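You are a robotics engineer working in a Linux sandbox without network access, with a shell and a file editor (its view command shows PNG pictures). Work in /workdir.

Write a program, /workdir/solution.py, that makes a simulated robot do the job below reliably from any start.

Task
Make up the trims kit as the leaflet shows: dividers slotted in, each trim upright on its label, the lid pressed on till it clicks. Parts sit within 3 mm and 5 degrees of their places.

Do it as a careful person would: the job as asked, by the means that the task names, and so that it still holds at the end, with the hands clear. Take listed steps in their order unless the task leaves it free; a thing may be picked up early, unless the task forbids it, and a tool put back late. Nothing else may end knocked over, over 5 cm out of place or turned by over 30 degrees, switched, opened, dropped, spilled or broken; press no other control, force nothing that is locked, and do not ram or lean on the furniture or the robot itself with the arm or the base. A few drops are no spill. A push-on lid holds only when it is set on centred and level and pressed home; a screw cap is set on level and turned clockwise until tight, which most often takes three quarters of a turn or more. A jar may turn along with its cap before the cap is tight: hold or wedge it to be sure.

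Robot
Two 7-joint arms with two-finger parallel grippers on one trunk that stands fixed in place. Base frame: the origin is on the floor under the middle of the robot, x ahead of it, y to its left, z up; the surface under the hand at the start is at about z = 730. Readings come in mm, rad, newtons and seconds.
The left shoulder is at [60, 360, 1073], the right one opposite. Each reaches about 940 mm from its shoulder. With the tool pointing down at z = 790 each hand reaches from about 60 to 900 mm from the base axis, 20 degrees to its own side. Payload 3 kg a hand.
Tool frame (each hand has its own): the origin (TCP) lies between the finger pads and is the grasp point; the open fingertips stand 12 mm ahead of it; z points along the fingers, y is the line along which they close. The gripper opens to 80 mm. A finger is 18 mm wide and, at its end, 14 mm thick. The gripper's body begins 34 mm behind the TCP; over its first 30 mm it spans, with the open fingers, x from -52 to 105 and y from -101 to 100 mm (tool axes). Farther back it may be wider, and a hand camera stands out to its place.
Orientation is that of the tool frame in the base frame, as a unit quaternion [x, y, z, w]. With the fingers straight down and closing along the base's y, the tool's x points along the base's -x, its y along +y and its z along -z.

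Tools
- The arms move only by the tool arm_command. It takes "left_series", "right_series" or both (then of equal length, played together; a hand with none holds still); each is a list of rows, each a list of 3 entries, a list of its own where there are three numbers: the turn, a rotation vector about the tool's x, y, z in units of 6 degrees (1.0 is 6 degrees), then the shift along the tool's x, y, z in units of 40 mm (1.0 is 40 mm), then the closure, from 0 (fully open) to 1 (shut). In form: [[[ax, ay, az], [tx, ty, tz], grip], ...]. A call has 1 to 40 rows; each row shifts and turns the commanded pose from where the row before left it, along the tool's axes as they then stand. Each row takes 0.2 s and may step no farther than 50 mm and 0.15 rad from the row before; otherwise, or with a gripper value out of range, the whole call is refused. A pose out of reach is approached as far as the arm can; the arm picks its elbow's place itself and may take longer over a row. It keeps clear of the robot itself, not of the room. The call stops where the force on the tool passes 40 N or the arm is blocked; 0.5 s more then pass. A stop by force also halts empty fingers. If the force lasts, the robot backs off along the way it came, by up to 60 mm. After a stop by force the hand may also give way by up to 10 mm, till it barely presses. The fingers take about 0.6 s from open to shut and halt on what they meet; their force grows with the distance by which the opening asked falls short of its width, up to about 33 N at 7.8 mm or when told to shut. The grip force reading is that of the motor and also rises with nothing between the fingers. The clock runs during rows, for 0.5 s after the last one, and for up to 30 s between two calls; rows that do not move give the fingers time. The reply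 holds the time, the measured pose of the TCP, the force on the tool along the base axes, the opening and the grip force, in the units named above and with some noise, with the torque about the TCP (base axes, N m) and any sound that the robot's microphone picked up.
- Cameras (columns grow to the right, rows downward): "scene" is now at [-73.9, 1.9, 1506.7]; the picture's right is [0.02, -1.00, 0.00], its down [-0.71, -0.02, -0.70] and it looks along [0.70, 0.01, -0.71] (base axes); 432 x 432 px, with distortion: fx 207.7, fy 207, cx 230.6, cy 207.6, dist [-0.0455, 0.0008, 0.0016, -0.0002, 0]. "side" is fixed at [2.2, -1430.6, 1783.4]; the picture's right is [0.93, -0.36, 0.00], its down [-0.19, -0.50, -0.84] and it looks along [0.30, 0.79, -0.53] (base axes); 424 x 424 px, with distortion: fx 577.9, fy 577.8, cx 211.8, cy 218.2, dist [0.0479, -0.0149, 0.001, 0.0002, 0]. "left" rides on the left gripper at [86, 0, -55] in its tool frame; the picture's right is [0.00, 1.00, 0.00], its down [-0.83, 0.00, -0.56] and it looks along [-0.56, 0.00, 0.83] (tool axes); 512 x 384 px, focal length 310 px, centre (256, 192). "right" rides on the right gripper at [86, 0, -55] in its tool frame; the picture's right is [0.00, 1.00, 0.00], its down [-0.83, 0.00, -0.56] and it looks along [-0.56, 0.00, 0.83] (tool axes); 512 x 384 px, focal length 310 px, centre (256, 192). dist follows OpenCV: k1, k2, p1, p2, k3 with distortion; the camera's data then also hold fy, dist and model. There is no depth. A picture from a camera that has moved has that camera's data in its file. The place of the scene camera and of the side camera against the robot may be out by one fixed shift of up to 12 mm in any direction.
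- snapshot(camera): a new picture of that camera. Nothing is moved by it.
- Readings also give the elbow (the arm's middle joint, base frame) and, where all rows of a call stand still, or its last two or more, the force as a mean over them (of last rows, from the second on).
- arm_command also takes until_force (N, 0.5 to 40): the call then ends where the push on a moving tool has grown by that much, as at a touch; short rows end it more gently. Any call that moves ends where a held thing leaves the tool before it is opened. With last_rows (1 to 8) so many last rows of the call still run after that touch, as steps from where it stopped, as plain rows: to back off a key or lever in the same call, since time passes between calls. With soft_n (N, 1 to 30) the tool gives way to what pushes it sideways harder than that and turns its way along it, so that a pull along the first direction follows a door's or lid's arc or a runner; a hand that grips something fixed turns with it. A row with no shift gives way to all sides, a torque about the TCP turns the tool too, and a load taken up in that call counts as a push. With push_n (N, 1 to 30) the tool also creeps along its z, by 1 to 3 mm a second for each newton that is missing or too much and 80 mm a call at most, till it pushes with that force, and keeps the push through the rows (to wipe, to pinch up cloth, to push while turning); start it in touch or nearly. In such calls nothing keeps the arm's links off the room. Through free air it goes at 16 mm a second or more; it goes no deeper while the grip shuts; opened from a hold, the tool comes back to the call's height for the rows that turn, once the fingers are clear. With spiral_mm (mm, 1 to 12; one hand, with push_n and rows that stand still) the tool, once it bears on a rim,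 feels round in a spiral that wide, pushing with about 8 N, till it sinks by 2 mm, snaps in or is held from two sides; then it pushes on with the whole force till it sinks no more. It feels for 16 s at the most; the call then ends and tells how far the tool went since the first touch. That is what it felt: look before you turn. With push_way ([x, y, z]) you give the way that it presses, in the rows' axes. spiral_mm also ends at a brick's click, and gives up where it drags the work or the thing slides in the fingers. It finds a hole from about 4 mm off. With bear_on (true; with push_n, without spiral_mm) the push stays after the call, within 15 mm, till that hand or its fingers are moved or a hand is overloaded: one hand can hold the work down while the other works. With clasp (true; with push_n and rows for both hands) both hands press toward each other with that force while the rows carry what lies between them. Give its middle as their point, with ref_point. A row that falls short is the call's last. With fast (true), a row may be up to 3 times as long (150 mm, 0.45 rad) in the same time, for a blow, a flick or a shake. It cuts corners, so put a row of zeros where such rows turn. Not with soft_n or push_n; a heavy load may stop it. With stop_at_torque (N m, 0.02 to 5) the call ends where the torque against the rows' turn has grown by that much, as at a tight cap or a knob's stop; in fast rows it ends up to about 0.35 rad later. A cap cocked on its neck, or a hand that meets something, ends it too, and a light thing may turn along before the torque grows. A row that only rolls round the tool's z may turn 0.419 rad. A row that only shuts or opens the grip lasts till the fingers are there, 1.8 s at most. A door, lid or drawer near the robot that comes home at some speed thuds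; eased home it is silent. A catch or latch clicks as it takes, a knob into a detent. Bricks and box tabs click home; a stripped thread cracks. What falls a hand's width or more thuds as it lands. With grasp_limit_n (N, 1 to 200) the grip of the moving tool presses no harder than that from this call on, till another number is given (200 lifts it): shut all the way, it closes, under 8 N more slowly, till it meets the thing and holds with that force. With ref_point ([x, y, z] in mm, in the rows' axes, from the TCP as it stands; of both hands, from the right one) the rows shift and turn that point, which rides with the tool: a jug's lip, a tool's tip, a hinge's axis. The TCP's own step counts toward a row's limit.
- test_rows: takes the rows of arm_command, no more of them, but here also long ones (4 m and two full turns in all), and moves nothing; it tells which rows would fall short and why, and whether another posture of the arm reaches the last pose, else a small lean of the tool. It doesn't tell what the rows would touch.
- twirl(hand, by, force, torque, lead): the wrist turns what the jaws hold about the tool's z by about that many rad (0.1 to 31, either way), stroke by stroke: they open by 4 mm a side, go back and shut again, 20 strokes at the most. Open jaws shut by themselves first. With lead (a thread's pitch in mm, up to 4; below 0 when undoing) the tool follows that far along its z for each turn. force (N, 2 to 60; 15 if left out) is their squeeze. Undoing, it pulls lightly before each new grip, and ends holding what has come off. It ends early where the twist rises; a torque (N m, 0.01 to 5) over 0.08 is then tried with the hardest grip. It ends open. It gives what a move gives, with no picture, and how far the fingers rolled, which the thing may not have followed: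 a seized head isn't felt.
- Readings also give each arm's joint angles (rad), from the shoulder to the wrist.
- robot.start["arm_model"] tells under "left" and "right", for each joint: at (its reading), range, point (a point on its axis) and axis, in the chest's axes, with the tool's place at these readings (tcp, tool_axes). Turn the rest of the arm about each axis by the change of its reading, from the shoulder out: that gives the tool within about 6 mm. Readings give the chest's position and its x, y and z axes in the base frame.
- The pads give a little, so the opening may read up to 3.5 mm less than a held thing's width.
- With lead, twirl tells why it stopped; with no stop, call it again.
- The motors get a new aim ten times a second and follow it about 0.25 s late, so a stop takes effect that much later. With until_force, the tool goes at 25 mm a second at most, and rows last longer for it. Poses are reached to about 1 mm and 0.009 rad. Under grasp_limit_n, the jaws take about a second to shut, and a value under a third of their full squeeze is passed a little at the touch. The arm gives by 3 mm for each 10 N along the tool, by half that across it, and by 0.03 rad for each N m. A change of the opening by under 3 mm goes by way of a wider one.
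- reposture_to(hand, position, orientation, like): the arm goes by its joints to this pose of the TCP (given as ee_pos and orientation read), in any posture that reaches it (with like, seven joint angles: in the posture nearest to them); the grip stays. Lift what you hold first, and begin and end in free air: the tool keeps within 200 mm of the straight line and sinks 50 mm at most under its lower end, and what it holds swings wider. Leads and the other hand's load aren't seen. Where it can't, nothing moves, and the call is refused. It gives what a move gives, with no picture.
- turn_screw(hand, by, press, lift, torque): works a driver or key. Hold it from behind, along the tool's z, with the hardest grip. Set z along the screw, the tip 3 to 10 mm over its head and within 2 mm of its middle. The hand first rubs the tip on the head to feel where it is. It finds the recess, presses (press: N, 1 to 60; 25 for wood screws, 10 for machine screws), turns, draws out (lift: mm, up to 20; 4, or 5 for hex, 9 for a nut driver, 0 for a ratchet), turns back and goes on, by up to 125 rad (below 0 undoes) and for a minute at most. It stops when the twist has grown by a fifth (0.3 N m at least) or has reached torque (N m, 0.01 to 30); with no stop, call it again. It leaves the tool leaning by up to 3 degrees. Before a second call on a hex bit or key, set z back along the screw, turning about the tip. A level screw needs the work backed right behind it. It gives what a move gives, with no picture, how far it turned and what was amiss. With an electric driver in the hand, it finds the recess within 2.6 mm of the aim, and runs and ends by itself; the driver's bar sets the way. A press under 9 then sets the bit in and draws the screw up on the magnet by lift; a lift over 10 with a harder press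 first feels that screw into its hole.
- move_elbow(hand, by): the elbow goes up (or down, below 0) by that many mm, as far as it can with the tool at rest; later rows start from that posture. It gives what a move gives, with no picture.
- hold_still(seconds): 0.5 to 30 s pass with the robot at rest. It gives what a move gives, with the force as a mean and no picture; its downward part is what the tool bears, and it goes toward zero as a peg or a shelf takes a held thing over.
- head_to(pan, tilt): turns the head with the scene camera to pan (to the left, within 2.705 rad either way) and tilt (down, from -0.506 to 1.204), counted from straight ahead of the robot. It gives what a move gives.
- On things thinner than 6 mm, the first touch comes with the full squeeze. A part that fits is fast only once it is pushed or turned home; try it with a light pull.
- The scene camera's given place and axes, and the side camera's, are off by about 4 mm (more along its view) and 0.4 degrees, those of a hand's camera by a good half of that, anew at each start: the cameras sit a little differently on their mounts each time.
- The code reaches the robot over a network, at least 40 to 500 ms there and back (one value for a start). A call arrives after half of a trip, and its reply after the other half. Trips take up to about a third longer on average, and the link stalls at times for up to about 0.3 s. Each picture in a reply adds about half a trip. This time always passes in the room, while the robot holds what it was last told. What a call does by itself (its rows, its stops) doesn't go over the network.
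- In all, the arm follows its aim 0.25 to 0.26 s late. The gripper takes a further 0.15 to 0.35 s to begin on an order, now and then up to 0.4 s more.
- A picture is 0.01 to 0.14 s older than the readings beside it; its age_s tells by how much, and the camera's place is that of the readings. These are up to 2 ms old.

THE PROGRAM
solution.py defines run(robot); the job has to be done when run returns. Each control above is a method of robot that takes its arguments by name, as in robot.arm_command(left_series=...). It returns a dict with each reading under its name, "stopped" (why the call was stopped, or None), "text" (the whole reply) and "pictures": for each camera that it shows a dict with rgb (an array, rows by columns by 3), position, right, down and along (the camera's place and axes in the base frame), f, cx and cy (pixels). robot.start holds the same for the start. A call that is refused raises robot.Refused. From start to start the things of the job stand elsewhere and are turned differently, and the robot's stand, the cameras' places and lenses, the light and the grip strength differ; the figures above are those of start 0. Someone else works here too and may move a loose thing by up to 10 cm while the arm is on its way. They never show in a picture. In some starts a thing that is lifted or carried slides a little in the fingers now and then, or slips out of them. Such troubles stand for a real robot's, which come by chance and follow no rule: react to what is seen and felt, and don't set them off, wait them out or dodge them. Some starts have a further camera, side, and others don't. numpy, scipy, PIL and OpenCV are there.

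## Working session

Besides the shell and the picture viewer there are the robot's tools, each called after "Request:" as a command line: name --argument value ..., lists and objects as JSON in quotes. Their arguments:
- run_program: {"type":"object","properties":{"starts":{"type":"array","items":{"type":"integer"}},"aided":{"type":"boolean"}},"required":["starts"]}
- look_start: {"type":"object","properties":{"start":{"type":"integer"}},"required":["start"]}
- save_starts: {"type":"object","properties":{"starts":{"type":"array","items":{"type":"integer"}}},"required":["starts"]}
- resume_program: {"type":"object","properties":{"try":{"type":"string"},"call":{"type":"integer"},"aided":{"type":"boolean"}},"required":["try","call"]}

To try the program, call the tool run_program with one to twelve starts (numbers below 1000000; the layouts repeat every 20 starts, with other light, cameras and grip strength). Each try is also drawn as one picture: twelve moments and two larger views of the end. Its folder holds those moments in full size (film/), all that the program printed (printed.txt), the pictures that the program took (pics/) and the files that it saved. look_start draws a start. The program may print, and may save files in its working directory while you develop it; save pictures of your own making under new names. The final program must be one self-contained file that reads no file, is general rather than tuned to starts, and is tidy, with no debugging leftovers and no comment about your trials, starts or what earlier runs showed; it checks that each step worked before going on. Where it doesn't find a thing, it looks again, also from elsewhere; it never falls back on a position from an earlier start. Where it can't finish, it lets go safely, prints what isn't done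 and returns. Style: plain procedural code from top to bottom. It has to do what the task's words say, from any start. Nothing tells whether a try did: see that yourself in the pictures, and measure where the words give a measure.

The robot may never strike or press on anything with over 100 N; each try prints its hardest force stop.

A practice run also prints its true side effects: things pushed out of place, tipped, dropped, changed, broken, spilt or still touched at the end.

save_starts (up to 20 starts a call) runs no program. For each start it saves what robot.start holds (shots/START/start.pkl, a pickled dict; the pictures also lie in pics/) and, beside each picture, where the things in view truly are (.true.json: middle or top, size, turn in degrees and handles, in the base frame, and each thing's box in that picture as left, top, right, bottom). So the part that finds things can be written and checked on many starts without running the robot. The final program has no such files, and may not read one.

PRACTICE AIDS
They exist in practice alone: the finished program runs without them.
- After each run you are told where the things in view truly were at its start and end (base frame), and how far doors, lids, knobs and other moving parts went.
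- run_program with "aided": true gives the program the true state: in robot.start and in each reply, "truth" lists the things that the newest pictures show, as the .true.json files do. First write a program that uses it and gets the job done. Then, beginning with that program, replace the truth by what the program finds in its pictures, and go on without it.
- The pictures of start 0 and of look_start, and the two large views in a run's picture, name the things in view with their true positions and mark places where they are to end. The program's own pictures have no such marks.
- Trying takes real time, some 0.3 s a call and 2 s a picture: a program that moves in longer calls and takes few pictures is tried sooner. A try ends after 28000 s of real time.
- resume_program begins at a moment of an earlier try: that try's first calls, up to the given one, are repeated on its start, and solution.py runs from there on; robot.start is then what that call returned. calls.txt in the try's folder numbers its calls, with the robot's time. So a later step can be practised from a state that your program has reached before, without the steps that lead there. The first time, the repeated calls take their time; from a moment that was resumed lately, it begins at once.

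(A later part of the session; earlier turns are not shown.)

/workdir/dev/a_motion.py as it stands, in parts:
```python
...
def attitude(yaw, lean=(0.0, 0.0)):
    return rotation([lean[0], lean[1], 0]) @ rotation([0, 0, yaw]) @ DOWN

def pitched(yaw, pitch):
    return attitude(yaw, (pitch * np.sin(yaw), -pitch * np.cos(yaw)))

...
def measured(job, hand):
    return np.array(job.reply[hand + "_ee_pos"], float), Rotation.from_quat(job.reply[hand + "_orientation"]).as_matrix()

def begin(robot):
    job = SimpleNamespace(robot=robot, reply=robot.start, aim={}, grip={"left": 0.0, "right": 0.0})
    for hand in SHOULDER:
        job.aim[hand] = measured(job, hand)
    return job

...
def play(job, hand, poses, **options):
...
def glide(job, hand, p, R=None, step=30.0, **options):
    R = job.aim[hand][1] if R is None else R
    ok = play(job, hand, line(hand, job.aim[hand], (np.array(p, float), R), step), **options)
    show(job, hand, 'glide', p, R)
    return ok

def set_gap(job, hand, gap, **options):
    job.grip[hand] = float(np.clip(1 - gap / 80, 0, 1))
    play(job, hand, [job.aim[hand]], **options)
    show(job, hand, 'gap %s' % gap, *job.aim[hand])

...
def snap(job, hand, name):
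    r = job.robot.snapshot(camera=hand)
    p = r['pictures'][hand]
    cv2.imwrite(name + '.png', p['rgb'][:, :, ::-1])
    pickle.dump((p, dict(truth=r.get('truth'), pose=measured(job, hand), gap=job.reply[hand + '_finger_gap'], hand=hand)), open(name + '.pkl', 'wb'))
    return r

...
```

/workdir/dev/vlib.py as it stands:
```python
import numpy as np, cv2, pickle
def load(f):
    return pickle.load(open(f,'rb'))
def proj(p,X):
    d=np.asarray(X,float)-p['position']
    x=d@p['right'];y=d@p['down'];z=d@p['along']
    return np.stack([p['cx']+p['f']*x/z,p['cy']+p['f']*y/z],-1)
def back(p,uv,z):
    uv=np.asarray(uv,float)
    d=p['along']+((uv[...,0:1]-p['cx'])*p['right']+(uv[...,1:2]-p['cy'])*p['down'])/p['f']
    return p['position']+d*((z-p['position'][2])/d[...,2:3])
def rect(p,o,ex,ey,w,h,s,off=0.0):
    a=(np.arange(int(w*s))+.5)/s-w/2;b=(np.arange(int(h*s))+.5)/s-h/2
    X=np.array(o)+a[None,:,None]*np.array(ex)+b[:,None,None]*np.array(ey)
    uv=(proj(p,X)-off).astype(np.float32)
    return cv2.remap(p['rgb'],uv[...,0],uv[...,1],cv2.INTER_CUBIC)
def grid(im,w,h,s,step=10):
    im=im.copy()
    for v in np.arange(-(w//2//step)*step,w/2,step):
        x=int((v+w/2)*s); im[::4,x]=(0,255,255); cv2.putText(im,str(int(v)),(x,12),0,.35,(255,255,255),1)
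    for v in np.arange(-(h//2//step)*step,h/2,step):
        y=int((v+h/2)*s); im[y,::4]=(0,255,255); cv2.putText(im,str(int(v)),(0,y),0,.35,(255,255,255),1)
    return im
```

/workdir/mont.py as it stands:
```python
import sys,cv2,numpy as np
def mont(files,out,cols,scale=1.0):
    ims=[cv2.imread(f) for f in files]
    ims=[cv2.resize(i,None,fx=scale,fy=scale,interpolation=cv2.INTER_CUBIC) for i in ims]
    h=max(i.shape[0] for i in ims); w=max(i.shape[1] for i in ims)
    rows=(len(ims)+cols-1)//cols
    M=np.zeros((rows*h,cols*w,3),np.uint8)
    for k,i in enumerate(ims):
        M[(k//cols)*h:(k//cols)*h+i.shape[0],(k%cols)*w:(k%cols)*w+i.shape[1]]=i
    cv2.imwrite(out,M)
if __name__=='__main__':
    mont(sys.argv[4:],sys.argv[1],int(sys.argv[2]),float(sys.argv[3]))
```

View /workdir/v/m1.png

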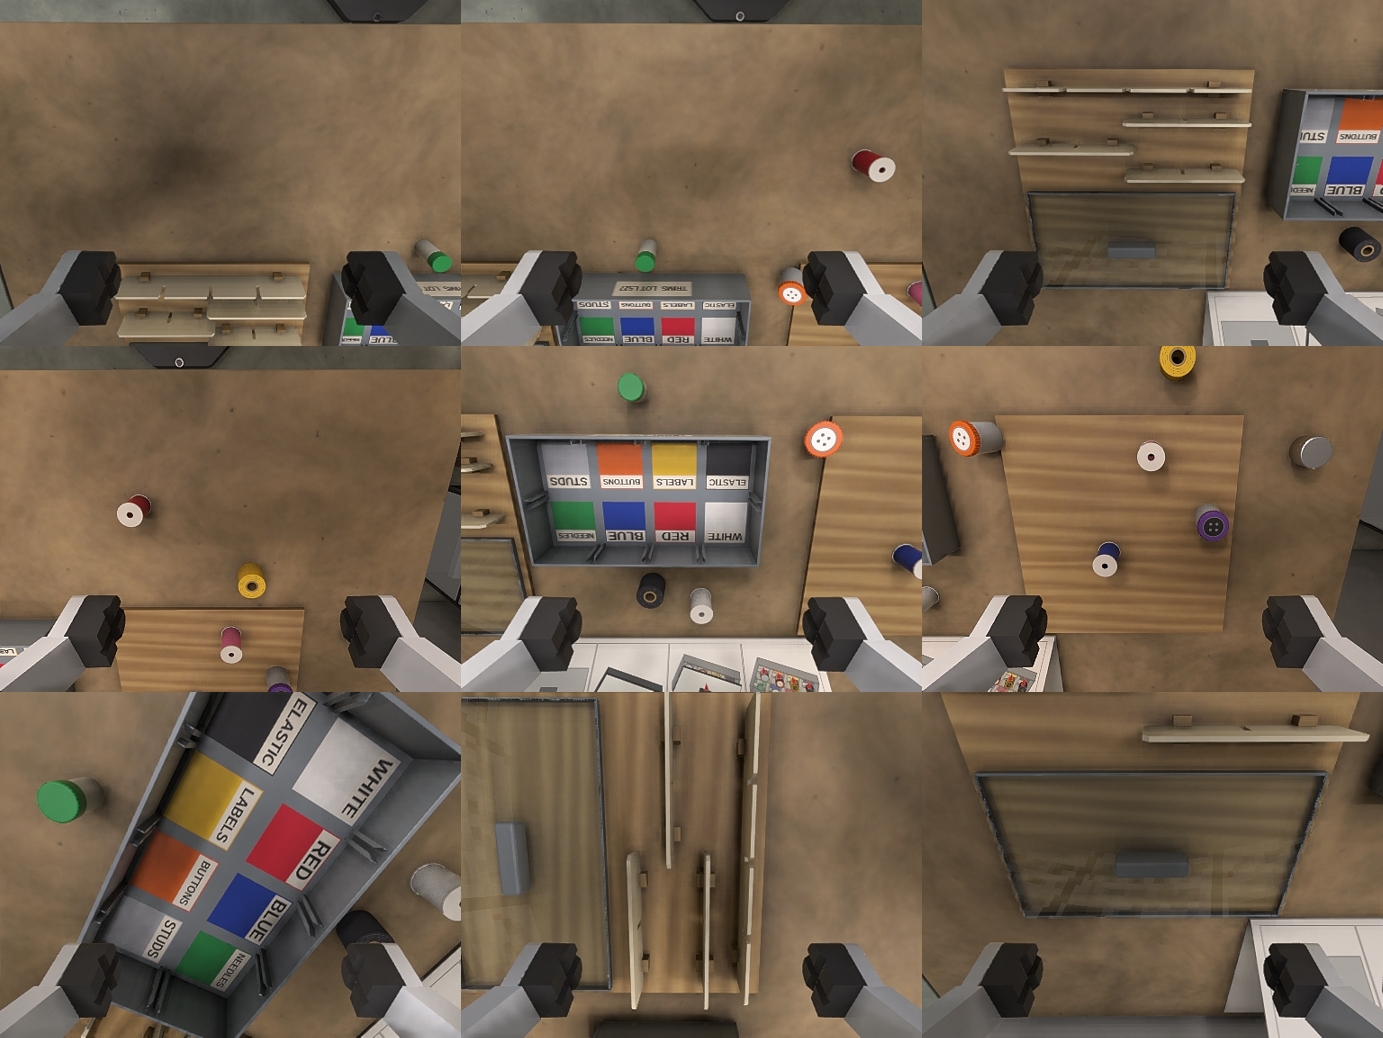

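```bash
cd /workdir && python3 -c "
import pickle
p,d=pickle.load(open('runs/006_start25/c0r.pkl','rb'))
print({k:v for k,v in p.items() if k!='rgb'})
print(d)
" | cut -c1-2500; cat runs/005_start1/calls.txt | sed -n '60,125p' | cut -c1-120
```

```text
{'position': array([ 687.1, -139.5,  935.1]), 'right': array([8.666e-01, 4.989e-01, 1.000e-04]), 'down': array([ 0.462 , -0.8026,  0.3774]), 'along': array([ 0.1884, -0.3271, -0.926 ]), 'f': 309.7, 'cx': 256.0, 'cy': 192.0, 'age_s': 0.073}
{'truth': [{'name': 'trims case', 'centre': [727.0, -210.0, 756.0], 'size': [250.0, 138.0, 52.0], 'yaw': -90.0, 'tilt': 0, 'foot_top_z': [730.0, 782.0]}, {'name': 'long divider', 'centre': [658.0, -505.0, 758.0], 'size': [242.0, 3.0, 40.0], 'yaw': -90.0, 'tilt': 0, 'foot_top_z': [738.0, 778.0]}, {'name': 'short divider', 'centre': [691.0, -445.0, 758.0], 'size': [130.0, 3.0, 40.0], 'yaw': -90.0, 'tilt': 0, 'foot_top_z': [738.0, 778.0]}, {'name': 'short divider', 'centre': [721.0, -565.0, 758.0], 'size': [130.0, 3.0, 40.0], 'yaw': -90.0, 'tilt': 0, 'foot_top_z': [738.0, 778.0]}, {'name': 'short divider', 'centre': [751.0, -445.0, 758.0], 'size': [130.0, 3.0, 40.0], 'yaw': -90.0, 'tilt': 0, 'foot_top_z': [738.0, 778.0]}, {'name': 'small white spool', 'centre': [869.0, -146.0, 749.0], 'size': [28.0, 28.0, 38.0], 'yaw': -54.0, 'tilt': 0, 'foot_top_z': [730.0, 768.0]}, {'name': 'small red spool', 'centre': [491.0, 48.0, 749.0], 'size': [28.0, 28.0, 38.0], 'yaw': 89.0, 'tilt': 0, 'foot_top_z': [730.0, 768.0]}, {'name': 'small blue spool', 'centre': [800.0, 106.0, 757.0], 'size': [28.0, 28.0, 38.0], 'yaw': -8.0, 'tilt': 0, 'foot_top_z': [738.0, 776.0]}, {'name': 'needle tube', 'centre': [615.0, -217.0, 749.0], 'size': [24.0, 24.0, 39.0], 'yaw': 122.0, 'tilt': 0, 'foot_top_z': [730.0, 769.0]},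 {'name': 'elastic roll', 'centre': [850.0, -210.0, 745.0], 'size': [34.0, 34.0, 30.0], 'yaw': -42.0, 'tilt': 0, 'foot_top_z': [730.0, 760.0]}, {'name': 'size label roll', 'centre': [587.0, 185.0, 745.0], 'size': [34.0, 34.0, 30.0], 'yaw': 82.0, 'tilt': 0, 'foot_top_z': [730.0, 760.0]}, {'name': 'orange button pot', 'centre': [661.0, -24.0, 752.0], 'size': [34.0, 34.0, 36.0], 'yaw': -26.0, 'tilt': 19, 'foot_top_z': [728.0, 776.0]}, {'name': 'press stud tin', 'centre': [675.0, 334.0, 744.0], 'size': [34.0, 34.0, 28.0], 'yaw': -87.0, 'tilt': 0, 'foot_top_z': [730.0, 758.0]}, {'name': 'trims case lid', 'centre': [851.0, -505.0, 752.0], 'size': [255.0, 143.0, 28.0], 'yaw': -90.0, 'tilt': 0, 'foot_top_z': [738.0, 766.0]}, {'name': 'trims kit leaflet', 'centre': [1033.0, -190.0, 863.0], 'size': [420.0, 193.0, 265.0], 'yaw': -90.0, 'tilt': 0, 'foot_top_z': [730.0, 995.0]}, {'name': 'trims kit parts board', 'centre': [783.0, -505.0, 740.0], 'size': [270.0, 290.0, 20.0], 'yaw': -90.0, 'tilt': 0, 'foot_top_z': [730.0, 750.0]}], 'pose': (array([ 721.3, -202.6,  863.6]), array([[-4.89339768e-01,  8.65943907e-01, -1.03381528e-01],
       [ 8.47207682e-01,  5.00141122e-01,  1.79159152e-01],
       [ 2.06847130e-01,  8.40728071e-05, -9.78373271e-01]])), 'gap': 80.0, 'hand': 'right'}
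60 153.0 s arm_command
61 155.4 s arm_command
62 157.0 s arm_command
63 161.0 s arm_command
64 161.1 s snapshot
65 164.4 s arm_command
66 165.6 s arm_command
67 165.7 s snapshot
68 167.7 s arm_command
69 167.8 s snapshot
70 171.2 s arm_command
71 171.3 s snapshot
72 176.7 s arm_command
73 176.8 s snapshot
74 177.9 s arm_command
75 179.7 s arm_command
76 179.8 s snapshot
77 183.1 s arm_command
78 186.7 s arm_command
79 187.7 s arm_command
80 189.4 s arm_command
81 189.5 s snapshot
82 193.6 s arm_command
83 194.6 s arm_command
84 194.7 s snapshot
85 199.8 s arm_command
86 201.0 s arm_command
87 202.8 s arm_command
88 202.9 s snapshot
89 207.4 s arm_command
90 210.9 s arm_command
91 212.0 s arm_command
92 213.8 s arm_command
93 213.9 s snapshot
94 217.9 s arm_command
95 218.7 s arm_command
96 218.8 s snapshot
97 224.2 s arm_command
98 225.6 s arm_command
99 227.4 s arm_command
100 227.5 s snapshot
101 231.6 s arm_command
102 235.2 s arm_command
103 236.2 s arm_command
104 238.0 s arm_command
105 238.1 s snapshot
106 242.2 s arm_command
107 243.1 s arm_command
108 243.3 s snapshot
109 248.8 s arm_command
110 250.3 s arm_command
111 252.1 s arm_command
112 252.2 s snapshot
113 253.4 s arm_command
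114 256.0 s arm_command
115 256.1 s snapshot
116 259.8 s arm_command
117 261.0 s arm_command
118 261.1 s snapshot
119 263.0 s arm_command
120 263.1 s snapshot
121 265.2 s arm_command
122 266.2 s arm_command
123 266.3 s snapshot
124 269.4 s arm_command
125 269.5 s snapshot
```

```bash
cd /workdir && ls start0/pics runs/002_start0 | head -60; python3 -c "
import cv2
a=cv2.imread('start0/pics/000_scene.png'); print(a.shape)
a=cv2.imread('start0/pics/000_right.png'); print(a.shape)
"; cat start0/pics/000_right.json | head -40
```

```text
runs/002_start0:
calls.txt
case0.pkl
case0.png
case1.pkl
case1.png
case2.pkl
case2.png
case3.pkl
case3.png
div0.pkl
div0.png
div1.pkl
div1.png
div2.pkl
div2.png
film
film.png
leaf0.pkl
leaf0.png
leaf1.pkl
leaf1.png
leaf2.pkl
leaf2.png
leaf3.pkl
leaf3.png
leaf4.pkl
leaf4.png
lid0.pkl
lid0.png
lid1.pkl
lid1.png
pics
printed.txt
solution.py
tr0.pkl
tr0.png
tr1.pkl
tr1.png
tr2.pkl
tr2.png

start0/pics:
000_left.json
000_left.png
000_right.json
000_right.png
000_scene.json
000_scene.png
000_side.json
000_side.png
(432, 432, 3)
(384, 512, 3)
{"position": [406.0, -174.4, 1052.7], "right": [-0.0001, 1.0, -0.0005], "down": [0.8259, 0.0004, 0.5639], "along": [0.5639, -0.0003, -0.8259], "f": 309.7, "cx": 256.0, "cy": 192.0, "age_s": 0.019}
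```

```bash
cd /workdir && cat > dev/x6.py <<'EOF'
def show(*a): pass
def truth(job,h,name):
    r=job.robot.snapshot(camera=h)
    return [t for t in r['truth'] if t['name']==name]
def settle(job,h,p,R):
    p=np.array(p,float)
    glide(job,h,p,R)
def run(robot):
    job=begin(robot); rad=np.radians
    h='right'; R=attitude(rad(90))
    set_gap(job,h,18)
    glide(job,h,[608,-355,820],R,40)
    glide(job,h,[608,-355,773],R,step=10)
    set_gap(job,h,0)
    glide(job,h,[608,-355,850],R)
    glide(job,h,[678,-40,825],R)
    c=truth(job,h,'trims case')[0]; print(c)
    glide(job,h,[678,-40,760],R,step=5,until_force=10)
    set_gap(job,h,18)
    glide(job,h,[678,-40,850],R)
    for (x,y),cy in zip([(641,-295),(671,-415),(701,-295)],(61.1,0,-61.1)):
        R=attitude(rad(90))
        glide(job,h,[x,y-20,830],R,40)
        glide(job,h,[x,y-20,773],R,step=10)
        set_gap(job,h,0)
        glide(job,h,[x,y-20,850],R)
        R=attitude(0)
        glide(job,h,[678-20,-40+cy,850],R,40)
        glide(job,h,[678-20,-40+cy,825],R)
        glide(job,h,[678-20,-40+cy,760],R,step=5,until_force=10)
        set_gap(job,h,14)
        glide(job,h,[678-20,-40+cy,850],R)
    set_gap(job,h,36.3)
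    glide(job,h,[650,-60,850],R)
    for cx,cy,ths in ((30.5,-33.75,(0,20,30,38,45,-38)),(92,-33.75,(0,30,38,-38))):
        for th in ths:
            c=truth(job,h,'trims case')[0]; a=rad(c['yaw'])
            q=np.array(c['centre'][:2])+cx*np.array([np.cos(a),np.sin(a)])+cy*np.array([-np.sin(a),np.cos(a)])
            R=attitude(a+np.pi-rad(th))
            glide(job,h,[*q,830],R); glide(job,h,[*q,797],R,step=10)
            e=measured(job,h)[0][:2]-q
            glide(job,h,[*(q-e),762],R,step=2,until_force=2)
            m=measured(job,h)[0]
            print('cell',cx,th,'case',c['centre'][:2],c['yaw'],'off',np.round(m[:2]-q,1),'tip',round(m[2]-12.5,1),job.reply['right_force'],job.reply['right_finger_gap'],(job.reply['stopped'] or '')[:90])
            glide(job,h,[*job.aim[h][0][:2],830],R,step=10)
    # lid
    R=attitude(rad(90)); set_gap(job,h,40)
    glide(job,h,[801,-355,850],R,40)
    glide(job,h,[801,-355,763],R,step=8)
    set_gap(job,h,0)
    glide(job,h,[801,-355,850],R)
    glide(job,h,[678,-40,850],R)
    r=snap(job,h,'l0'); c=[t for t in r['truth'] if t['name']=='trims case'][0]; print([t for t in r['truth'] if 'lid' in t['name'] or t['name']=='trims case'],measured(job,h)[0])
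    R=attitude(rad(c['yaw']+180))
    glide(job,h,[*c['centre'][:2],820],R); snap(job,h,'l1')
    for f in (3,5,8,10,10,10):
        glide(job,h,job.aim[h][0]-[0,0,25],R,step=2,until_force=f)
        print(f,measured(job,h)[0],job.reply['right_force'],[l for l in job.reply['text'].split('\n') if not l.startswith(('left_', 'right_', 'chest', 'head', 't:')) and 'joints allow' not in l])
    r=snap(job,h,'l2'); print([t for t in r['truth'] if 'lid' in t['name'] or t['name']=='trims case'])
    glide(job,h,job.aim[h][0]-[0,0,25],R,step=2,until_force=30)
    print(30,measured(job,h)[0],job.reply['right_force'],[l for l in job.reply['text'].split('\n') if not l.startswith(('left_', 'right_', 'chest', 'head', 't:')) and 'joints allow' not in l])
    set_gap(job,h,40)
    glide(job,h,[678,-40,900],R); r=snap(job,h,'l3'); print([t for t in r['truth'] if 'lid' in t['name'] or t['name']=='trims case'])
EOF
cat dev/a_motion.py dev/x6.py > solution.py
```

```text
(no output)
```

Request:
run_program --starts '[1]' --aided true

```text
start 1: the program ran to its end; ended at 207 s after 109 calls; force stops 0; side effects: none; picture: runs/007_start1/film.png
truly, at the start (base frame, mm): trims case middle [678.0, -40.0, 756.0], turned -90.0 degrees; long divider middle [608.0, -355.0, 758.0], turned -90.0 degrees; short divider middle [641.0, -295.0, 758.0], turned -90.0 degrees; short divider middle [671.0, -415.0, 758.0], turned -90.0 degrees; short divider middle [701.0, -295.0, 758.0], turned -90.0 degrees; small white spool middle [477.0, -11.0, 749.0], turned 143.0 degrees; small red spool middle [900.0, 219.0, 744.0], turned 96.0 degrees; small blue spool middle [455.0, 289.0, 749.0], turned -62.0 degrees; needle tube middle [813.0, -42.0, 749.0], turned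 152.0 degrees; elastic roll middle [729.0, 438.0, 745.0], turned -57.0 degrees; size label roll middle [793.0, 96.0, 745.0], turned 112.0 degrees; orange button pot middle [690.0, 195.0, 756.0], turned 93.0 degrees; press stud tin middle [548.0, -106.0, 744.0], turned 76.0 degrees; trims case lid middle [801.0, -355.0, 752.0], turned -90.0 degrees; small pink spool middle [609.0, 284.0, 757.0], turned -87.0 degrees; trims kit parts board middle [733.0, -355.0, 740.0], turned -90.0 degrees
truly, at the end (base frame, mm): trims case middle [678.0, -41.0, 756.0], turned -90.0 degrees; long divider middle [678.0, -41.0, 756.0], turned -90.0 degrees; short divider middle [678.0, 20.0, 756.0], turned -180.0 degrees; short divider middle [678.0, -41.0, 756.0], turned 180.0 degrees; short divider middle [677.0, -102.0, 756.0], turned -180.0 degrees; small white spool middle [477.0, -11.0, 749.0], turned 143.0 degrees; small red spool middle [900.0, 219.0, 744.0], turned 96.0 degrees; small blue spool middle [455.0, 289.0, 749.0], turned -62.0 degrees; needle tube middle [813.0, -42.0, 749.0], turned 152.0 degrees; elastic roll middle [729.0, 438.0, 745.0], turned -57.0 degrees; size label roll middle [793.0, 96.0, 745.0], turned 112.0 degrees; orange button pot middle [690.0, 195.0, 756.0], turned 93.0 degrees; press stud tin middle [548.0, -106.0, 744.0], turned 76.0 degrees; trims case lid middle [678.0, -41.0, 789.0], turned -90.0 degrees; small pink spool middle [609.0, 284.0, 757.0], turned -87.0 degrees; trims kit leaflet middle [983.0, -40.0, 863.0], turned -90.0 degrees
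.0, -40.0] -90.0 off [0.  0.1] tip 762.4 [0.7, -0.5, 0.5] 36.6 stopped in row 15 (right hand): the force on the tool changed by as much as was asked; the
[{'name': 'trims case', 'centre': [678.0, -40.0, 756.0], 'size': [250.0, 138.0, 52.0], 'yaw': -90.0, 'tilt': 0, 'foot_top_z': [730.0, 782.0]}, {'name': 'trims case lid', 'centre': [677.0, -41.0, 840.0], 'size': [255.0, 143.0, 28.0], 'yaw': -90.0, 'tilt': 0, 'foot_top_z': [825.0, 854.0]}] [676.8 -40.2 851.3]
3 [677.7 -40.  801.5] [0.3, -0.2, 0.3] ["stopped in row 13 (right hand): the force on the tool changed by as much as was asked; the commanded pose now lies on the row's line, as far along as the tool got"]
5 [677.8 -40.  801.5] [-0.1, -0.7, -0.1] ["stopped in row 4 (right hand): the force on the tool changed by as much as was asked; the commanded pose now lies on the row's line, as far along as the tool got"]
8 [678.  -40.1 801.5] [-0.8, 0.6, 0.9] ["stopped in row 5 (right hand): the force on the tool changed by as much as was asked; the commanded pose now lies on the row's line, as far along as the tool got"]
10 [678.  -40.2 801.5] [-1.6, 0.8, 1.4] ["stopped in row 5 (right hand): the force on the tool changed by as much as was asked; the commanded pose now lies on the row's line, as far along as the tool got"]
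10 [678.  -40.2 801.5] [-0.4, 0.6, 0.1] ["stopped in row 5 (right hand): the force on the tool changed by as much as was asked; the commanded pose now lies on the row's line, as far along as the tool got"]
10 [678.1 -40.1 801.5] [0.2, 0.4, -0.2] ["stopped in row 5 (right hand): the force on the tool changed by as much as was asked; the commanded pose now lies on the row's line, as far along as the tool got"]
[{'name': 'trims case', 'centre': [678.0, -41.0, 756.0], 'size': [250.0, 138.0, 52.0], 'yaw': -90.0, 'tilt': 0, 'foot_top_z': [730.0, 782.0]}, {'name': 'trims case lid', 'centre': [678.0, -41.0, 790.0], 'size': [255.0, 143.0, 28.0], 'yaw': -90.0, 'tilt': 0, 'foot_top_z': [776.0, 804.0]}]
30 [677.7 -39.9 800.5] [-2.8, -0.4, 1.9] ['heard: snap', "stopped in row 11 (right hand): the force on the tool changed by as much as was asked; the commanded pose now lies on the row's line, as far along as the tool got"]
[{'name': 'trims case', 'centre': [678.0, -41.0, 756.0], 'size': [250.0, 138.0, 52.0], 'yaw': -90.0, 'tilt': 0, 'foot_top_z': [730.0, 782.0]}, {'name': 'trims case lid', 'centre': [678.0, -41.0, 789.0], 'size': [255.0, 143.0, 28.0], 'yaw': -90.0, 'tilt': 0, 'foot_top_z': [775.0, 803.0]}]
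```

```bash
cd /workdir && head -12 runs/007_start1/printed.txt | cut -c1-150
```

```text
{'name': 'trims case', 'centre': [678.0, -40.0, 756.0], 'size': [250.0, 138.0, 52.0], 'yaw': -90.0, 'tilt': 0, 'foot_top_z': [730.0, 782.0]}
cell 30.5 0 case [678.0, -40.0] -90.0 off [-0.5 -0.6] tip 781.9 [-0.4, -0.1, 0.0] 36.2 stopped in row 4 (right hand): the force on the tool changed by
cell 30.5 20 case [678.0, -40.0] -90.0 off [-0.6  0.4] tip 781.4 [-0.1, -0.8, 1.2] 36.1 stopped in row 4 (right hand): the force on the tool changed b
cell 30.5 30 case [678.0, -40.0] -90.0 off [-0.1 -0.4] tip 782.0 [-0.2, -0.5, 0.1] 36.5 stopped in row 4 (right hand): the force on the tool changed b
cell 30.5 38 case [678.0, -40.0] -90.0 off [0.5 0.9] tip 762.8 [-0.3, 0.4, -0.1] 36.5 stopped in row 15 (right hand): the force on the tool changed by
cell 30.5 45 case [678.0, -40.0] -90.0 off [-0.9 -1.4] tip 775.7 [-0.1, -0.8, 0.0] 36.5 stopped in row 7 (right hand): the force on the tool changed b
cell 30.5 -38 case [678.0, -40.0] -90.0 off [ 0.5 -0.7] tip 761.9 [1.4, -0.3, 0.8] 36.1 stopped in row 16 (right hand): the force on the tool changed 
cell 92 0 case [678.0, -40.0] -90.0 off [-0.9  0.3] tip 782.0 [-0.3, 0.6, 0.9] 36.5 stopped in row 4 (right hand): the force on the tool changed by as
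cell 92 30 case [678.0, -40.0] -90.0 off [ 0.6 -0.2] tip 775.8 [0.2, 0.6, 0.1] 36.5 stopped in row 7 (right hand): the force on the tool changed by as
cell 92 38 case [678.0, -40.0] -90.0 off [-0.5  0. ] tip 763.5 [-0.7, 0.4, 0.6] 36.5 stopped in row 14 (right hand): the force on the tool changed by 
cell 92 -38 case [678.0, -40.0] -90.0 off [0.  0.1] tip 762.4 [0.7, -0.5, 0.5] 36.6 stopped in row 15 (right hand): the force on the tool changed by a
[{'name': 'trims case', 'centre': [678.0, -40.0, 756.0], 'size': [250.0, 138.0, 52.0], 'yaw': -90.0, 'tilt': 0, 'foot_top_z': [730.0, 782.0]}, {'name'
```

```bash
cd /workdir && sed -n 36,46p runs/007_start1/calls.txt && cat > dev/x7.py <<'EOF'
def show(*a): pass
def truth(job,h,name):
    r=job.robot.snapshot(camera=h)
    t=[t for t in r['truth'] if t['name']==name]
    return t[0] if t else None
def brief(t): return t and (t['name'],t['centre'],t['yaw'],t['tilt'])
def extra(job): return [l[:60] for l in job.reply['text'].split('\n') if not l.startswith(('left_', 'right_', 'chest', 'head', 't:')) and 'joints allow' not in l]
def cell(job,h,cx,cy):
    c=truth(job,h,'trims case'); a=np.radians(c['yaw'])
    return np.array(c['centre'][:2])+cx*np.array([np.cos(a),np.sin(a)])+cy*np.array([-np.sin(a),np.cos(a)]),a
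def run(robot):
    job=begin(robot); rad=np.radians; h='right'
    job.grip[h]=.5
    for name,xy,top,dia,cx,cy,lap in (('press stud tin',(548,-106),758,34,91.5,-33.75,6.5),('small white spool',(477,-11),768,28,-91.5,33.75,9),('needle tube',(813,-42),769,24,91.5,33.75,9)):
        R=attitude(rad(0 if name[0]=='n' else 50)); set_gap(job,h,dia+18)
        if name[0]=='n': R=pitched(0,rad(5))
        glide(job,h,[*xy,850],R,40); glide(job,h,[*xy,top+25],R); t=truth(job,h,name); xy=t['centre'][:2]
        glide(job,h,[*xy,top+25],R)
        glide(job,h,[*xy,top-lap+12.5],R,step=8); set_gap(job,h,0)
        print('held',job.reply['right_finger_gap'],measured(job,h)[0]); held=job.reply['right_finger_gap']
        glide(job,h,[*xy,850],R); glide(job,h,[660,-40,850],attitude(rad(50)))
        q,a=cell(job,h,cx,cy); R=attitude(a+np.pi-rad(39.5))
        glide(job,h,[*q,850],R); glide(job,h,[*q,825],R); snap(job,h,name[-3:]+'0')
        e=measured(job,h)[0][:2]-q
        glide(job,h,[*(q-e),800],R,step=4,until_force=3)
        e=measured(job,h)[0][:2]-job.aim[h][0][:2]
        glide(job,h,[*(q-e),777.5 if dia==34 else 772],R,step=3,until_force=3)
        print('down',q,measured(job,h)[0],extra(job),brief(truth(job,h,name)))
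        set_gap(job,h,dia+2.3 if dia==34 else dia+4); print('open',job.reply['right_finger_gap'],job.reply['right_force'])
        glide(job,h,[*job.aim[h][0][:2],830],R,step=5)
        r=snap(job,h,name[-3:]+'1'); print([brief(t) for t in r['truth'] if t['name'] in (name,'trims case')])
        # top drag
        set_gap(job,h,0); t=truth(job,h,name); c=np.array(t['centre'][:2]); R=attitude(rad(90))
        for d,f in (((4,0),2),((0,-4),3),((-4,4),2)):
            glide(job,h,[*c,800],R); glide(job,h,[*c,770],R,step=2,until_force=2)
            z=job.aim[h][0][2]
            play(job,h,[job.aim[h]]*3+[(np.array([*(c+np.array(d)*s),z]),R) for s in np.linspace(.1,1,8)]+[(np.array([*(c+d),z]),R)]*2,push_n=f)
            m=measured(job,h); F=job.reply['right_force']; job.aim[h]=(np.array([*(c+d),m[0][2]]),R)
            glide(job,h,[*(c+d),825],R,step=8)
            r=robot.snapshot(camera=h); tt=[t for t in r['truth'] if t['name'] in (name,'trims case')]
            print('drag',d,f,m[0],F,[brief(t)[1:] for t in tt]); c=np.array([t for t in tt if t['name']==name][0]['centre'][:2])
    # slide the case by its wall
    set_gap(job,h,20); q,a=cell(job,h,-30.5,-67.5); R=attitude(a+np.pi)
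    glide(job,h,[*q,850],R); glide(job,h,[*q,782],R,step=5,until_force=4); set_gap(job,h,0); print('wall',job.reply['right_finger_gap'],extra(job))
    glide(job,h,[q[0]-150,q[1]-10,job.aim[h][0][2]],R,step=8); print(job.reply['right_force'],extra(job)); set_gap(job,h,20)
    glide(job,h,job.aim[h][0]+[0,0,70],R); r=snap(job,h,'slid'); print([brief(t) for t in r['truth']])
    # lid with offsets
    R=attitude(rad(90)); set_gap(job,h,40)
    glide(job,h,[801,-355,850],R,40); glide(job,h,[801,-355,763],R,step=8); set_gap(job,h,0)
    glide(job,h,[801,-355,850],R); glide(job,h,[540,-50,850],R)
    for dx,dy,da in ((4,0,0),(2.5,0,0),(1.5,0,0),(0,3,0),(0,1.5,0),(0,0,2),(0,0,1),(0,0,0)):
        q,a=cell(job,h,0,0); R=attitude(a+np.pi+rad(da))
        glide(job,h,[q[0]+dx,q[1]+dy,815],R); glide(job,h,[q[0]+dx,q[1]+dy,795],R,step=2,until_force=6)
        r=robot.snapshot(camera=h)
        print('lid',dx,dy,da,q,measured(job,h)[0],extra(job)[:-1],[brief(t)[1:] for t in r['truth'] if 'case' in t['name']])
        glide(job,h,[*job.aim[h][0][:2],825],R,step=8)
EOF
cat dev/a_motion.py dev/x7.py > solution.py
```

```text
36 80.8 s arm_command
37 82.6 s arm_command
38 83.6 s arm_command
39 84.6 s arm_command
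40 84.7 s snapshot
41 88.7 s arm_command
42 90.7 s arm_command
43 92.2 s arm_command
44 94.2 s arm_command
45 94.3 s snapshot
46 96.1 s arm_command
```

Request:
resume_program --try "007_start1" --call 41 --aided true

```text
start 1: the program ran to its end; ended at 346 s after 163 calls; force stops 0; side effects: trims lid is still touched; picture: runs/008_start1/film.png
truly, at the start (base frame, mm): trims case middle [678.0, -40.0, 756.0], turned -90.0 degrees; long divider middle [608.0, -355.0, 758.0], turned -90.0 degrees; short divider middle [641.0, -295.0, 758.0], turned -90.0 degrees; short divider middle [671.0, -415.0, 758.0], turned -90.0 degrees; short divider middle [701.0, -295.0, 758.0], turned -90.0 degrees; small white spool middle [477.0, -11.0, 749.0], turned 143.0 degrees; small red spool middle [900.0, 219.0, 744.0], turned 96.0 degrees; small blue spool middle [455.0, 289.0, 749.0], turned -62.0 degrees; needle tube middle [813.0, -42.0, 749.0], turned 152.0 degrees; elastic roll middle [729.0, 438.0, 745.0], turned -57.0 degrees; size label roll middle [793.0, 96.0, 745.0], turned 112.0 degrees; orange button pot middle [690.0, 195.0, 756.0], turned 93.0 degrees; press stud tin middle [548.0, -106.0, 744.0], turned 76.0 degrees; trims case lid middle [801.0, -355.0, 752.0], turned -90.0 degrees; small pink spool middle [609.0, 284.0, 757.0], turned -87.0 degrees; trims kit parts board middle [733.0, -355.0, 740.0], turned -90.0 degrees
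truly, at the end (base frame, mm): trims case middle [529.0, -49.0, 756.0], turned -90.0 degrees; long divider middle [529.0, -50.0, 756.0], turned -90.0 degrees; short divider middle [529.0, 12.0, 756.0], turned 180.0 degrees; short divider middle [529.0, -49.0, 756.0], turned -180.0 degrees; short divider middle [529.0, -111.0, 756.0], turned -180.0 degrees; small white spool middle [564.0, 43.0, 755.0], turned 144.0 degrees; small red spool middle [900.0, 219.0, 744.0], turned 96.0 degrees; small blue spool middle [455.0, 289.0, 749.0], turned -62.0 degrees; needle tube middle [560.0, -143.0, 755.0], turned -157.0 degrees; elastic roll middle [729.0, 438.0, 745.0], turned -57.0 degrees; size label roll middle [793.0, 96.0, 745.0], turned 112.0 degrees; orange button pot middle [690.0, 195.0, 756.0], turned 93.0 degrees; press stud tin middle [497.0, -143.0, 750.0], turned 76.0 degrees; trims case lid middle [529.0, -49.0, 815.0], turned -90.0 degrees; small pink spool middle [609.0, 284.0, 757.0], turned -87.0 degrees; purple button pot middle [681.0, 355.0, 756.0], turned -87.0 degrees
.3 772. ]
down [ 712.75 -131.5 ] [ 712.2 -132.   778.9] ['stopped in row 11 (right hand): the force on the tool change'] ('needle tube', [712.0, -133.0, 756.0], -158.0, 5)
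open 27.9 [0.2, 0.4, 1.5]
[('trims case', [679.0, -40.0, 756.0], -90.0, 0), ('needle tube', [711.0, -134.0, 755.0], -157.0, 0)]
drag (4, 0) 2 [ 715.5 -134.   787.2] [-0.4, 0.3, -0.4] [([679.0, -40.0, 756.0], -90.0, 0), ([715.0, -133.0, 755.0], -157.0, 0)]
drag (0, -4) 3 [ 714.1 -137.   787.1] [0.8, 1.2, 2.3] [([679.0, -40.0, 756.0], -90.0, 0), ([714.0, -139.0, 755.0], -157.0, 0)]
drag (-4, 4) 2 [ 709.5 -134.9  787.2] [0.1, -0.5, 2.5] [([679.0, -40.0, 756.0], -90.0, 0), ([710.0, -134.0, 755.0], -157.0, 0)]
wall 3.0 []
[-0.2, 0.3, 0.1] []
[('trims case', [528.0, -50.0, 756.0], -90.0, 0), ('long divider', [529.0, -51.0, 756.0], -90.0, 0), ('short divider', [529.0, 11.0, 756.0], -180.0, 0), ('short divider', [529.0, -51.0, 756.0], 180.0, 0), ('short divider', [529.0, -112.0, 756.0], 180.0, 0), ('small white spool', [564.0, 42.0, 755.0], 144.0, 0), ('small red spool', [900.0, 219.0, 744.0], 96.0, 90), ('small blue spool', [455.0, 289.0, 749.0], -62.0, 0), ('needle tube', [560.0, -144.0, 755.0], -157.0, 0), ('elastic roll', [729.0, 438.0, 745.0], -57.0, 0), ('size label roll', [793.0, 96.0, 745.0], 112.0, 0), ('orange button pot', [690.0, 195.0, 756.0], 93.0, 0), ('press stud tin', [496.0, -144.0, 750.0], 76.0, 0), ('trims case lid', [800.0, -355.0, 752.0], -90.0, 0), ('small pink spool', [609.0, 284.0, 757.0], -87.0, 0), ('purple button pot', [681.0, 355.0, 756.0], -87.0, 0)]
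lid 4 0 0 [528. -50.] [531.8 -49.6 803.8] [] [([528.0, -50.0, 756.0], -90.0, 0), ([531.0, -49.0, 795.0], -90.0, 1)]
lid 2.5 0 0 [528. -50.] [530.6 -50.5 804.1] [] [([528.0, -50.0, 756.0], -90.0, 0), ([531.0, -50.0, 795.0], -90.0, 1)]
lid 1.5 0 0 [528. -50.] [529.1 -49.8 799.3] [] [([529.0, -50.0, 756.0], -90.0, 0), ([529.0, -50.0, 790.0], -90.0, 0)]
lid 0 3 0 [529. -50.] [529.2 -46.9 801.7] [] [([529.0, -50.0, 756.0], -90.0, 0), ([529.0, -47.0, 793.0], -90.0, 1)]
lid 0 1.5 0 [529. -50.] [529.2 -48.9 799.2] [] [([529.0, -49.0, 756.0], -90.0, 0), ([529.0, -49.0, 790.0], -90.0, 0)]
lid 0 0 2 [529. -49.] [529.2 -48.3 805.1] [] [([529.0, -49.0, 756.0], -90.0, 0), ([529.0, -48.0, 796.0], -88.0, 0)]
lid 0 0 1 [529. -49.] [529.  -49.1 804.9] [] [([529.0, -49.0, 756.0], -90.0, 0), ([529.0, -49.0, 796.0], -89.0, 0)]
lid 0 0 0 [529. -49.] [528.9 -49.4 799.3] [] [([529.0, -49.0, 756.0], -90.0, 0), ([529.0, -49.0, 790.0], -90.0, 0)]
```

```bash
cd /workdir && head -16 runs/008_start1/printed.txt | cut -c1-200; python3 mont.py v/m1.png 3 0.9 runs/008_start1/tin0.png runs/008_start1/tin1.png runs/008_start1/ool0.png runs/008_start1/ool1.png runs/008_start1/ube0.png runs/007_start1/l1.png
```

```text
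held 32.2 [ 547.9 -105.7  764.3]
down [ 644.25 -131.5 ] [ 644.5 -132.3  777.7] [] ('press stud tin', [645.0, -133.0, 757.0], 76.0, 0)
open 36.4 [-0.1, 0.7, 0.0]
[('trims case', [678.0, -40.0, 756.0], -90.0, 0), ('press stud tin', [646.0, -133.0, 750.0], 76.0, 0)]
drag (4, 0) 2 [ 649.4 -133.4  776.3] [0.3, -0.3, 3.1] [([678.0, -40.0, 756.0], -90.0, 0), ([649.0, -132.0, 750.0], 77.0, 0)]
drag (0, -4) 3 [ 649.  -135.9  776.2] [0.4, 0.2, 2.3] [([678.0, -40.0, 756.0], -90.0, 0), ([650.0, -137.0, 750.0], 77.0, 0)]
drag (-4, 4) 2 [ 646.  -134.2  776.2] [-0.2, 0.7, 0.7] [([678.0, -40.0, 756.0], -90.0, 0), ([646.0, -134.0, 750.0], 76.0, 0)]
held 27.5 [477.2 -12.  770.7]
down [711.75  51.5 ] [712.3  51.4 776.6] ['stopped in row 12 (right hand): the force on the tool change'] ('small white spool', [713.0, 51.0, 755.0], 144.0, 1)
open 32.2 [0.1, 0.0, 0.1]
[('trims case', [679.0, -40.0, 756.0], -90.0, 0), ('small white spool', [715.0, 51.0, 755.0], 144.0, 0)]
drag (4, 0) 2 [718.3  51.5 786.2] [-0.6, 0.1, 2.3] [([679.0, -40.0, 756.0], -90.0, 0), ([718.0, 52.0, 755.0], 144.0, 0)]
drag (0, -4) 3 [718.3  49.2 786.3] [0.1, 1.7, 4.0] [([679.0, -40.0, 756.0], -90.0, 0), ([718.0, 49.0, 755.0], 144.0, 0)]
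drag (-4, 4) 2 [713.8  53.  786.3] [0.5, -0.7, 3.5] [([679.0, -40.0, 756.0], -90.0, 0), ([715.0, 52.0, 755.0], 144.0, 0)]
held 22.7 [811.7 -42.3 772. ]
down [ 712.75 -131.5 ] [ 712.2 -132.   778.9] ['stopped in row 11 (right hand): the force on the tool change'] ('needle tube', [712.0, -133.0, 756.0], -158.0, 5)
```

View /workdir/v/m1.png

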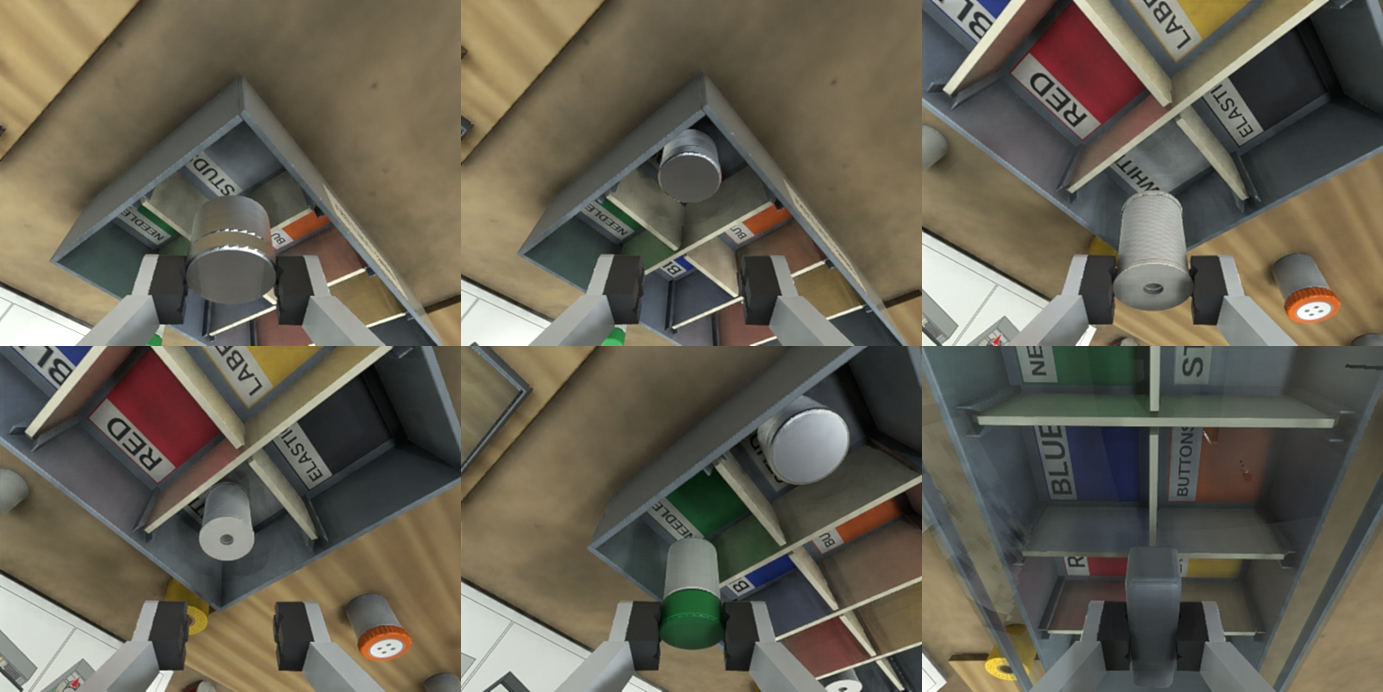

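```bash
cd /workdir && cat > /tmp/e.py <<'EOF'
import sys; sys.path.insert(0,'dev')
from vlib import *
import glob
for s in (21,22,25,26,27,33):
    P={f.split('/')[-1][:-4]:load(f)[0] for f in sorted(glob.glob(f'runs/006_start{s}/*r.pkl'))}
    gx,gy=np.meshgrid(np.arange(350,850,5.),np.arange(-600,300,5.)); X=np.stack([gx,gy,gx*0+730],-1).reshape(-1,3)
    def samp(p):
        uv=proj(p,X); ok=(uv[:,0]>5)&(uv[:,0]<505)&(uv[:,1]>5)&(uv[:,1]<260)&((X-p['position'])@p['along']>0)
        v=np.log(p['rgb'][uv[:,1].clip(0,383).astype(int),uv[:,0].clip(0,511).astype(int)]+6.)
        w=(v[:,0]-v[:,2]>.25)&(v[:,0]-v[:,2]<.8)
        return v.mean(1),ok&w
    a,oa=samp(P['s2r']); out=[]
    for k,p in P.items():
        b,ob=samp(p); o=oa&ob
        out.append('%s %.2f m%d'%(k,np.median((b-a)[o]) if o.sum()>50 else np.nan,p['rgb'].mean()))
    print(s,' | '.join(out))
EOF
python3 /tmp/e.py
cat > /tmp/c.py <<'EOF'
import sys; sys.path.insert(0,'dev')
from vlib import *
import glob
ims={}
for f in sorted(glob.glob('runs/006_start*/t*.pkl')):
    p,d=load(f)
    for t in d['truth']:
        if any(w in t['name'] for w in('spool','tube','roll','pot','tin')):
            c=np.array(t['centre']); dist=np.linalg.norm(c-p['position']); uv=proj(p,c)
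            if dist<190 and 60<uv[0]<450 and 60<uv[1]<300:
                key=t['name']+('T' if t['tilt']>5 else '')
                ims.setdefault(key,[]).append(cv2.resize(cv2.getRectSubPix(p['rgb'],(110,110),tuple(map(float,uv))),None,fx=1.6,fy=1.6,interpolation=cv2.INTER_CUBIC))
L=[i for k in sorted(ims) for i in ims[k][:3]]
print({k:len(v) for k,v in ims.items()})
while len(L)%8: L.append(L[0]*0)
cv2.imwrite('v/m1.png',np.vstack([np.hstack(L[i:i+8]) for i in range(0,len(L),8)])[:,:,::-1])
EOF
python3 /tmp/c.py
```

```text
21 c0r -0.11 m96 | c1r -0.03 m107 | c2r 0.00 m100 | c3r -0.06 m90 | d0r 0.02 m108 | l0r 0.00 m110 | s0r -0.01 m109 | s1r 0.00 m122 | s2r 0.00 m116 | s3r 0.16 m119 | t0r -0.13 m94 | t1r -0.07 m88
22 c0r -0.06 m105 | c1r -0.03 m107 | c2r 0.01 m102 | c3r 0.03 m105 | d0r -0.09 m113 | l0r -0.06 m102 | s0r 0.18 m125 | s1r 0.07 m139 | s2r 0.00 m129 | s3r 0.03 m118 | t0r -0.20 m108
25 c0r -0.09 m90 | c1r 0.01 m100 | c2r -0.09 m83 | c3r 0.02 m82 | d0r nan m93 | l0r -0.12 m84 | s0r -0.03 m92 | s1r -0.11 m104 | s2r 0.00 m113 | s3r -0.11 m88 | t0r nan m106 | t1r -0.29 m87
26 c0r -0.02 m100 | c1r nan m93 | c2r 0.06 m97 | c3r nan m91 | d0r -0.16 m105 | l0r 0.07 m118 | s0r 0.04 m103 | s1r -0.17 m117 | s2r 0.00 m140 | s3r -0.01 m102
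27 c0r 0.00 m103 | c1r -0.02 m107 | c2r -0.12 m90 | c3r -0.25 m89 | d0r -0.07 m105 | l0r 0.03 m104 | s0r 0.19 m103 | s1r 0.06 m126 | s2r 0.00 m124 | s3r 0.19 m112 | t0r nan m88
33 c0r -0.14 m94 | c1r -0.07 m101 | c2r -0.08 m94 | c3r -0.27 m82 | d0r -0.10 m101 | l0r -0.02 m105 | s0r 0.01 m98 | s1r -0.22 m103 | s2r 0.00 m121 | s3r -0.03 m100
{'press stud tin': 6, 'small white spool': 5, 'size label roll': 4, 'small red spoolT': 1, 'elastic roll': 4, 'small red spool': 2, 'needle tubeT': 1, 'small blue spool': 2, 'orange button potT': 2, 'elastic rollT': 1, 'small pink spool': 2, 'purple button pot': 3, 'needle tube': 1, 'small white spoolT': 2, 'orange button pot': 2}
```

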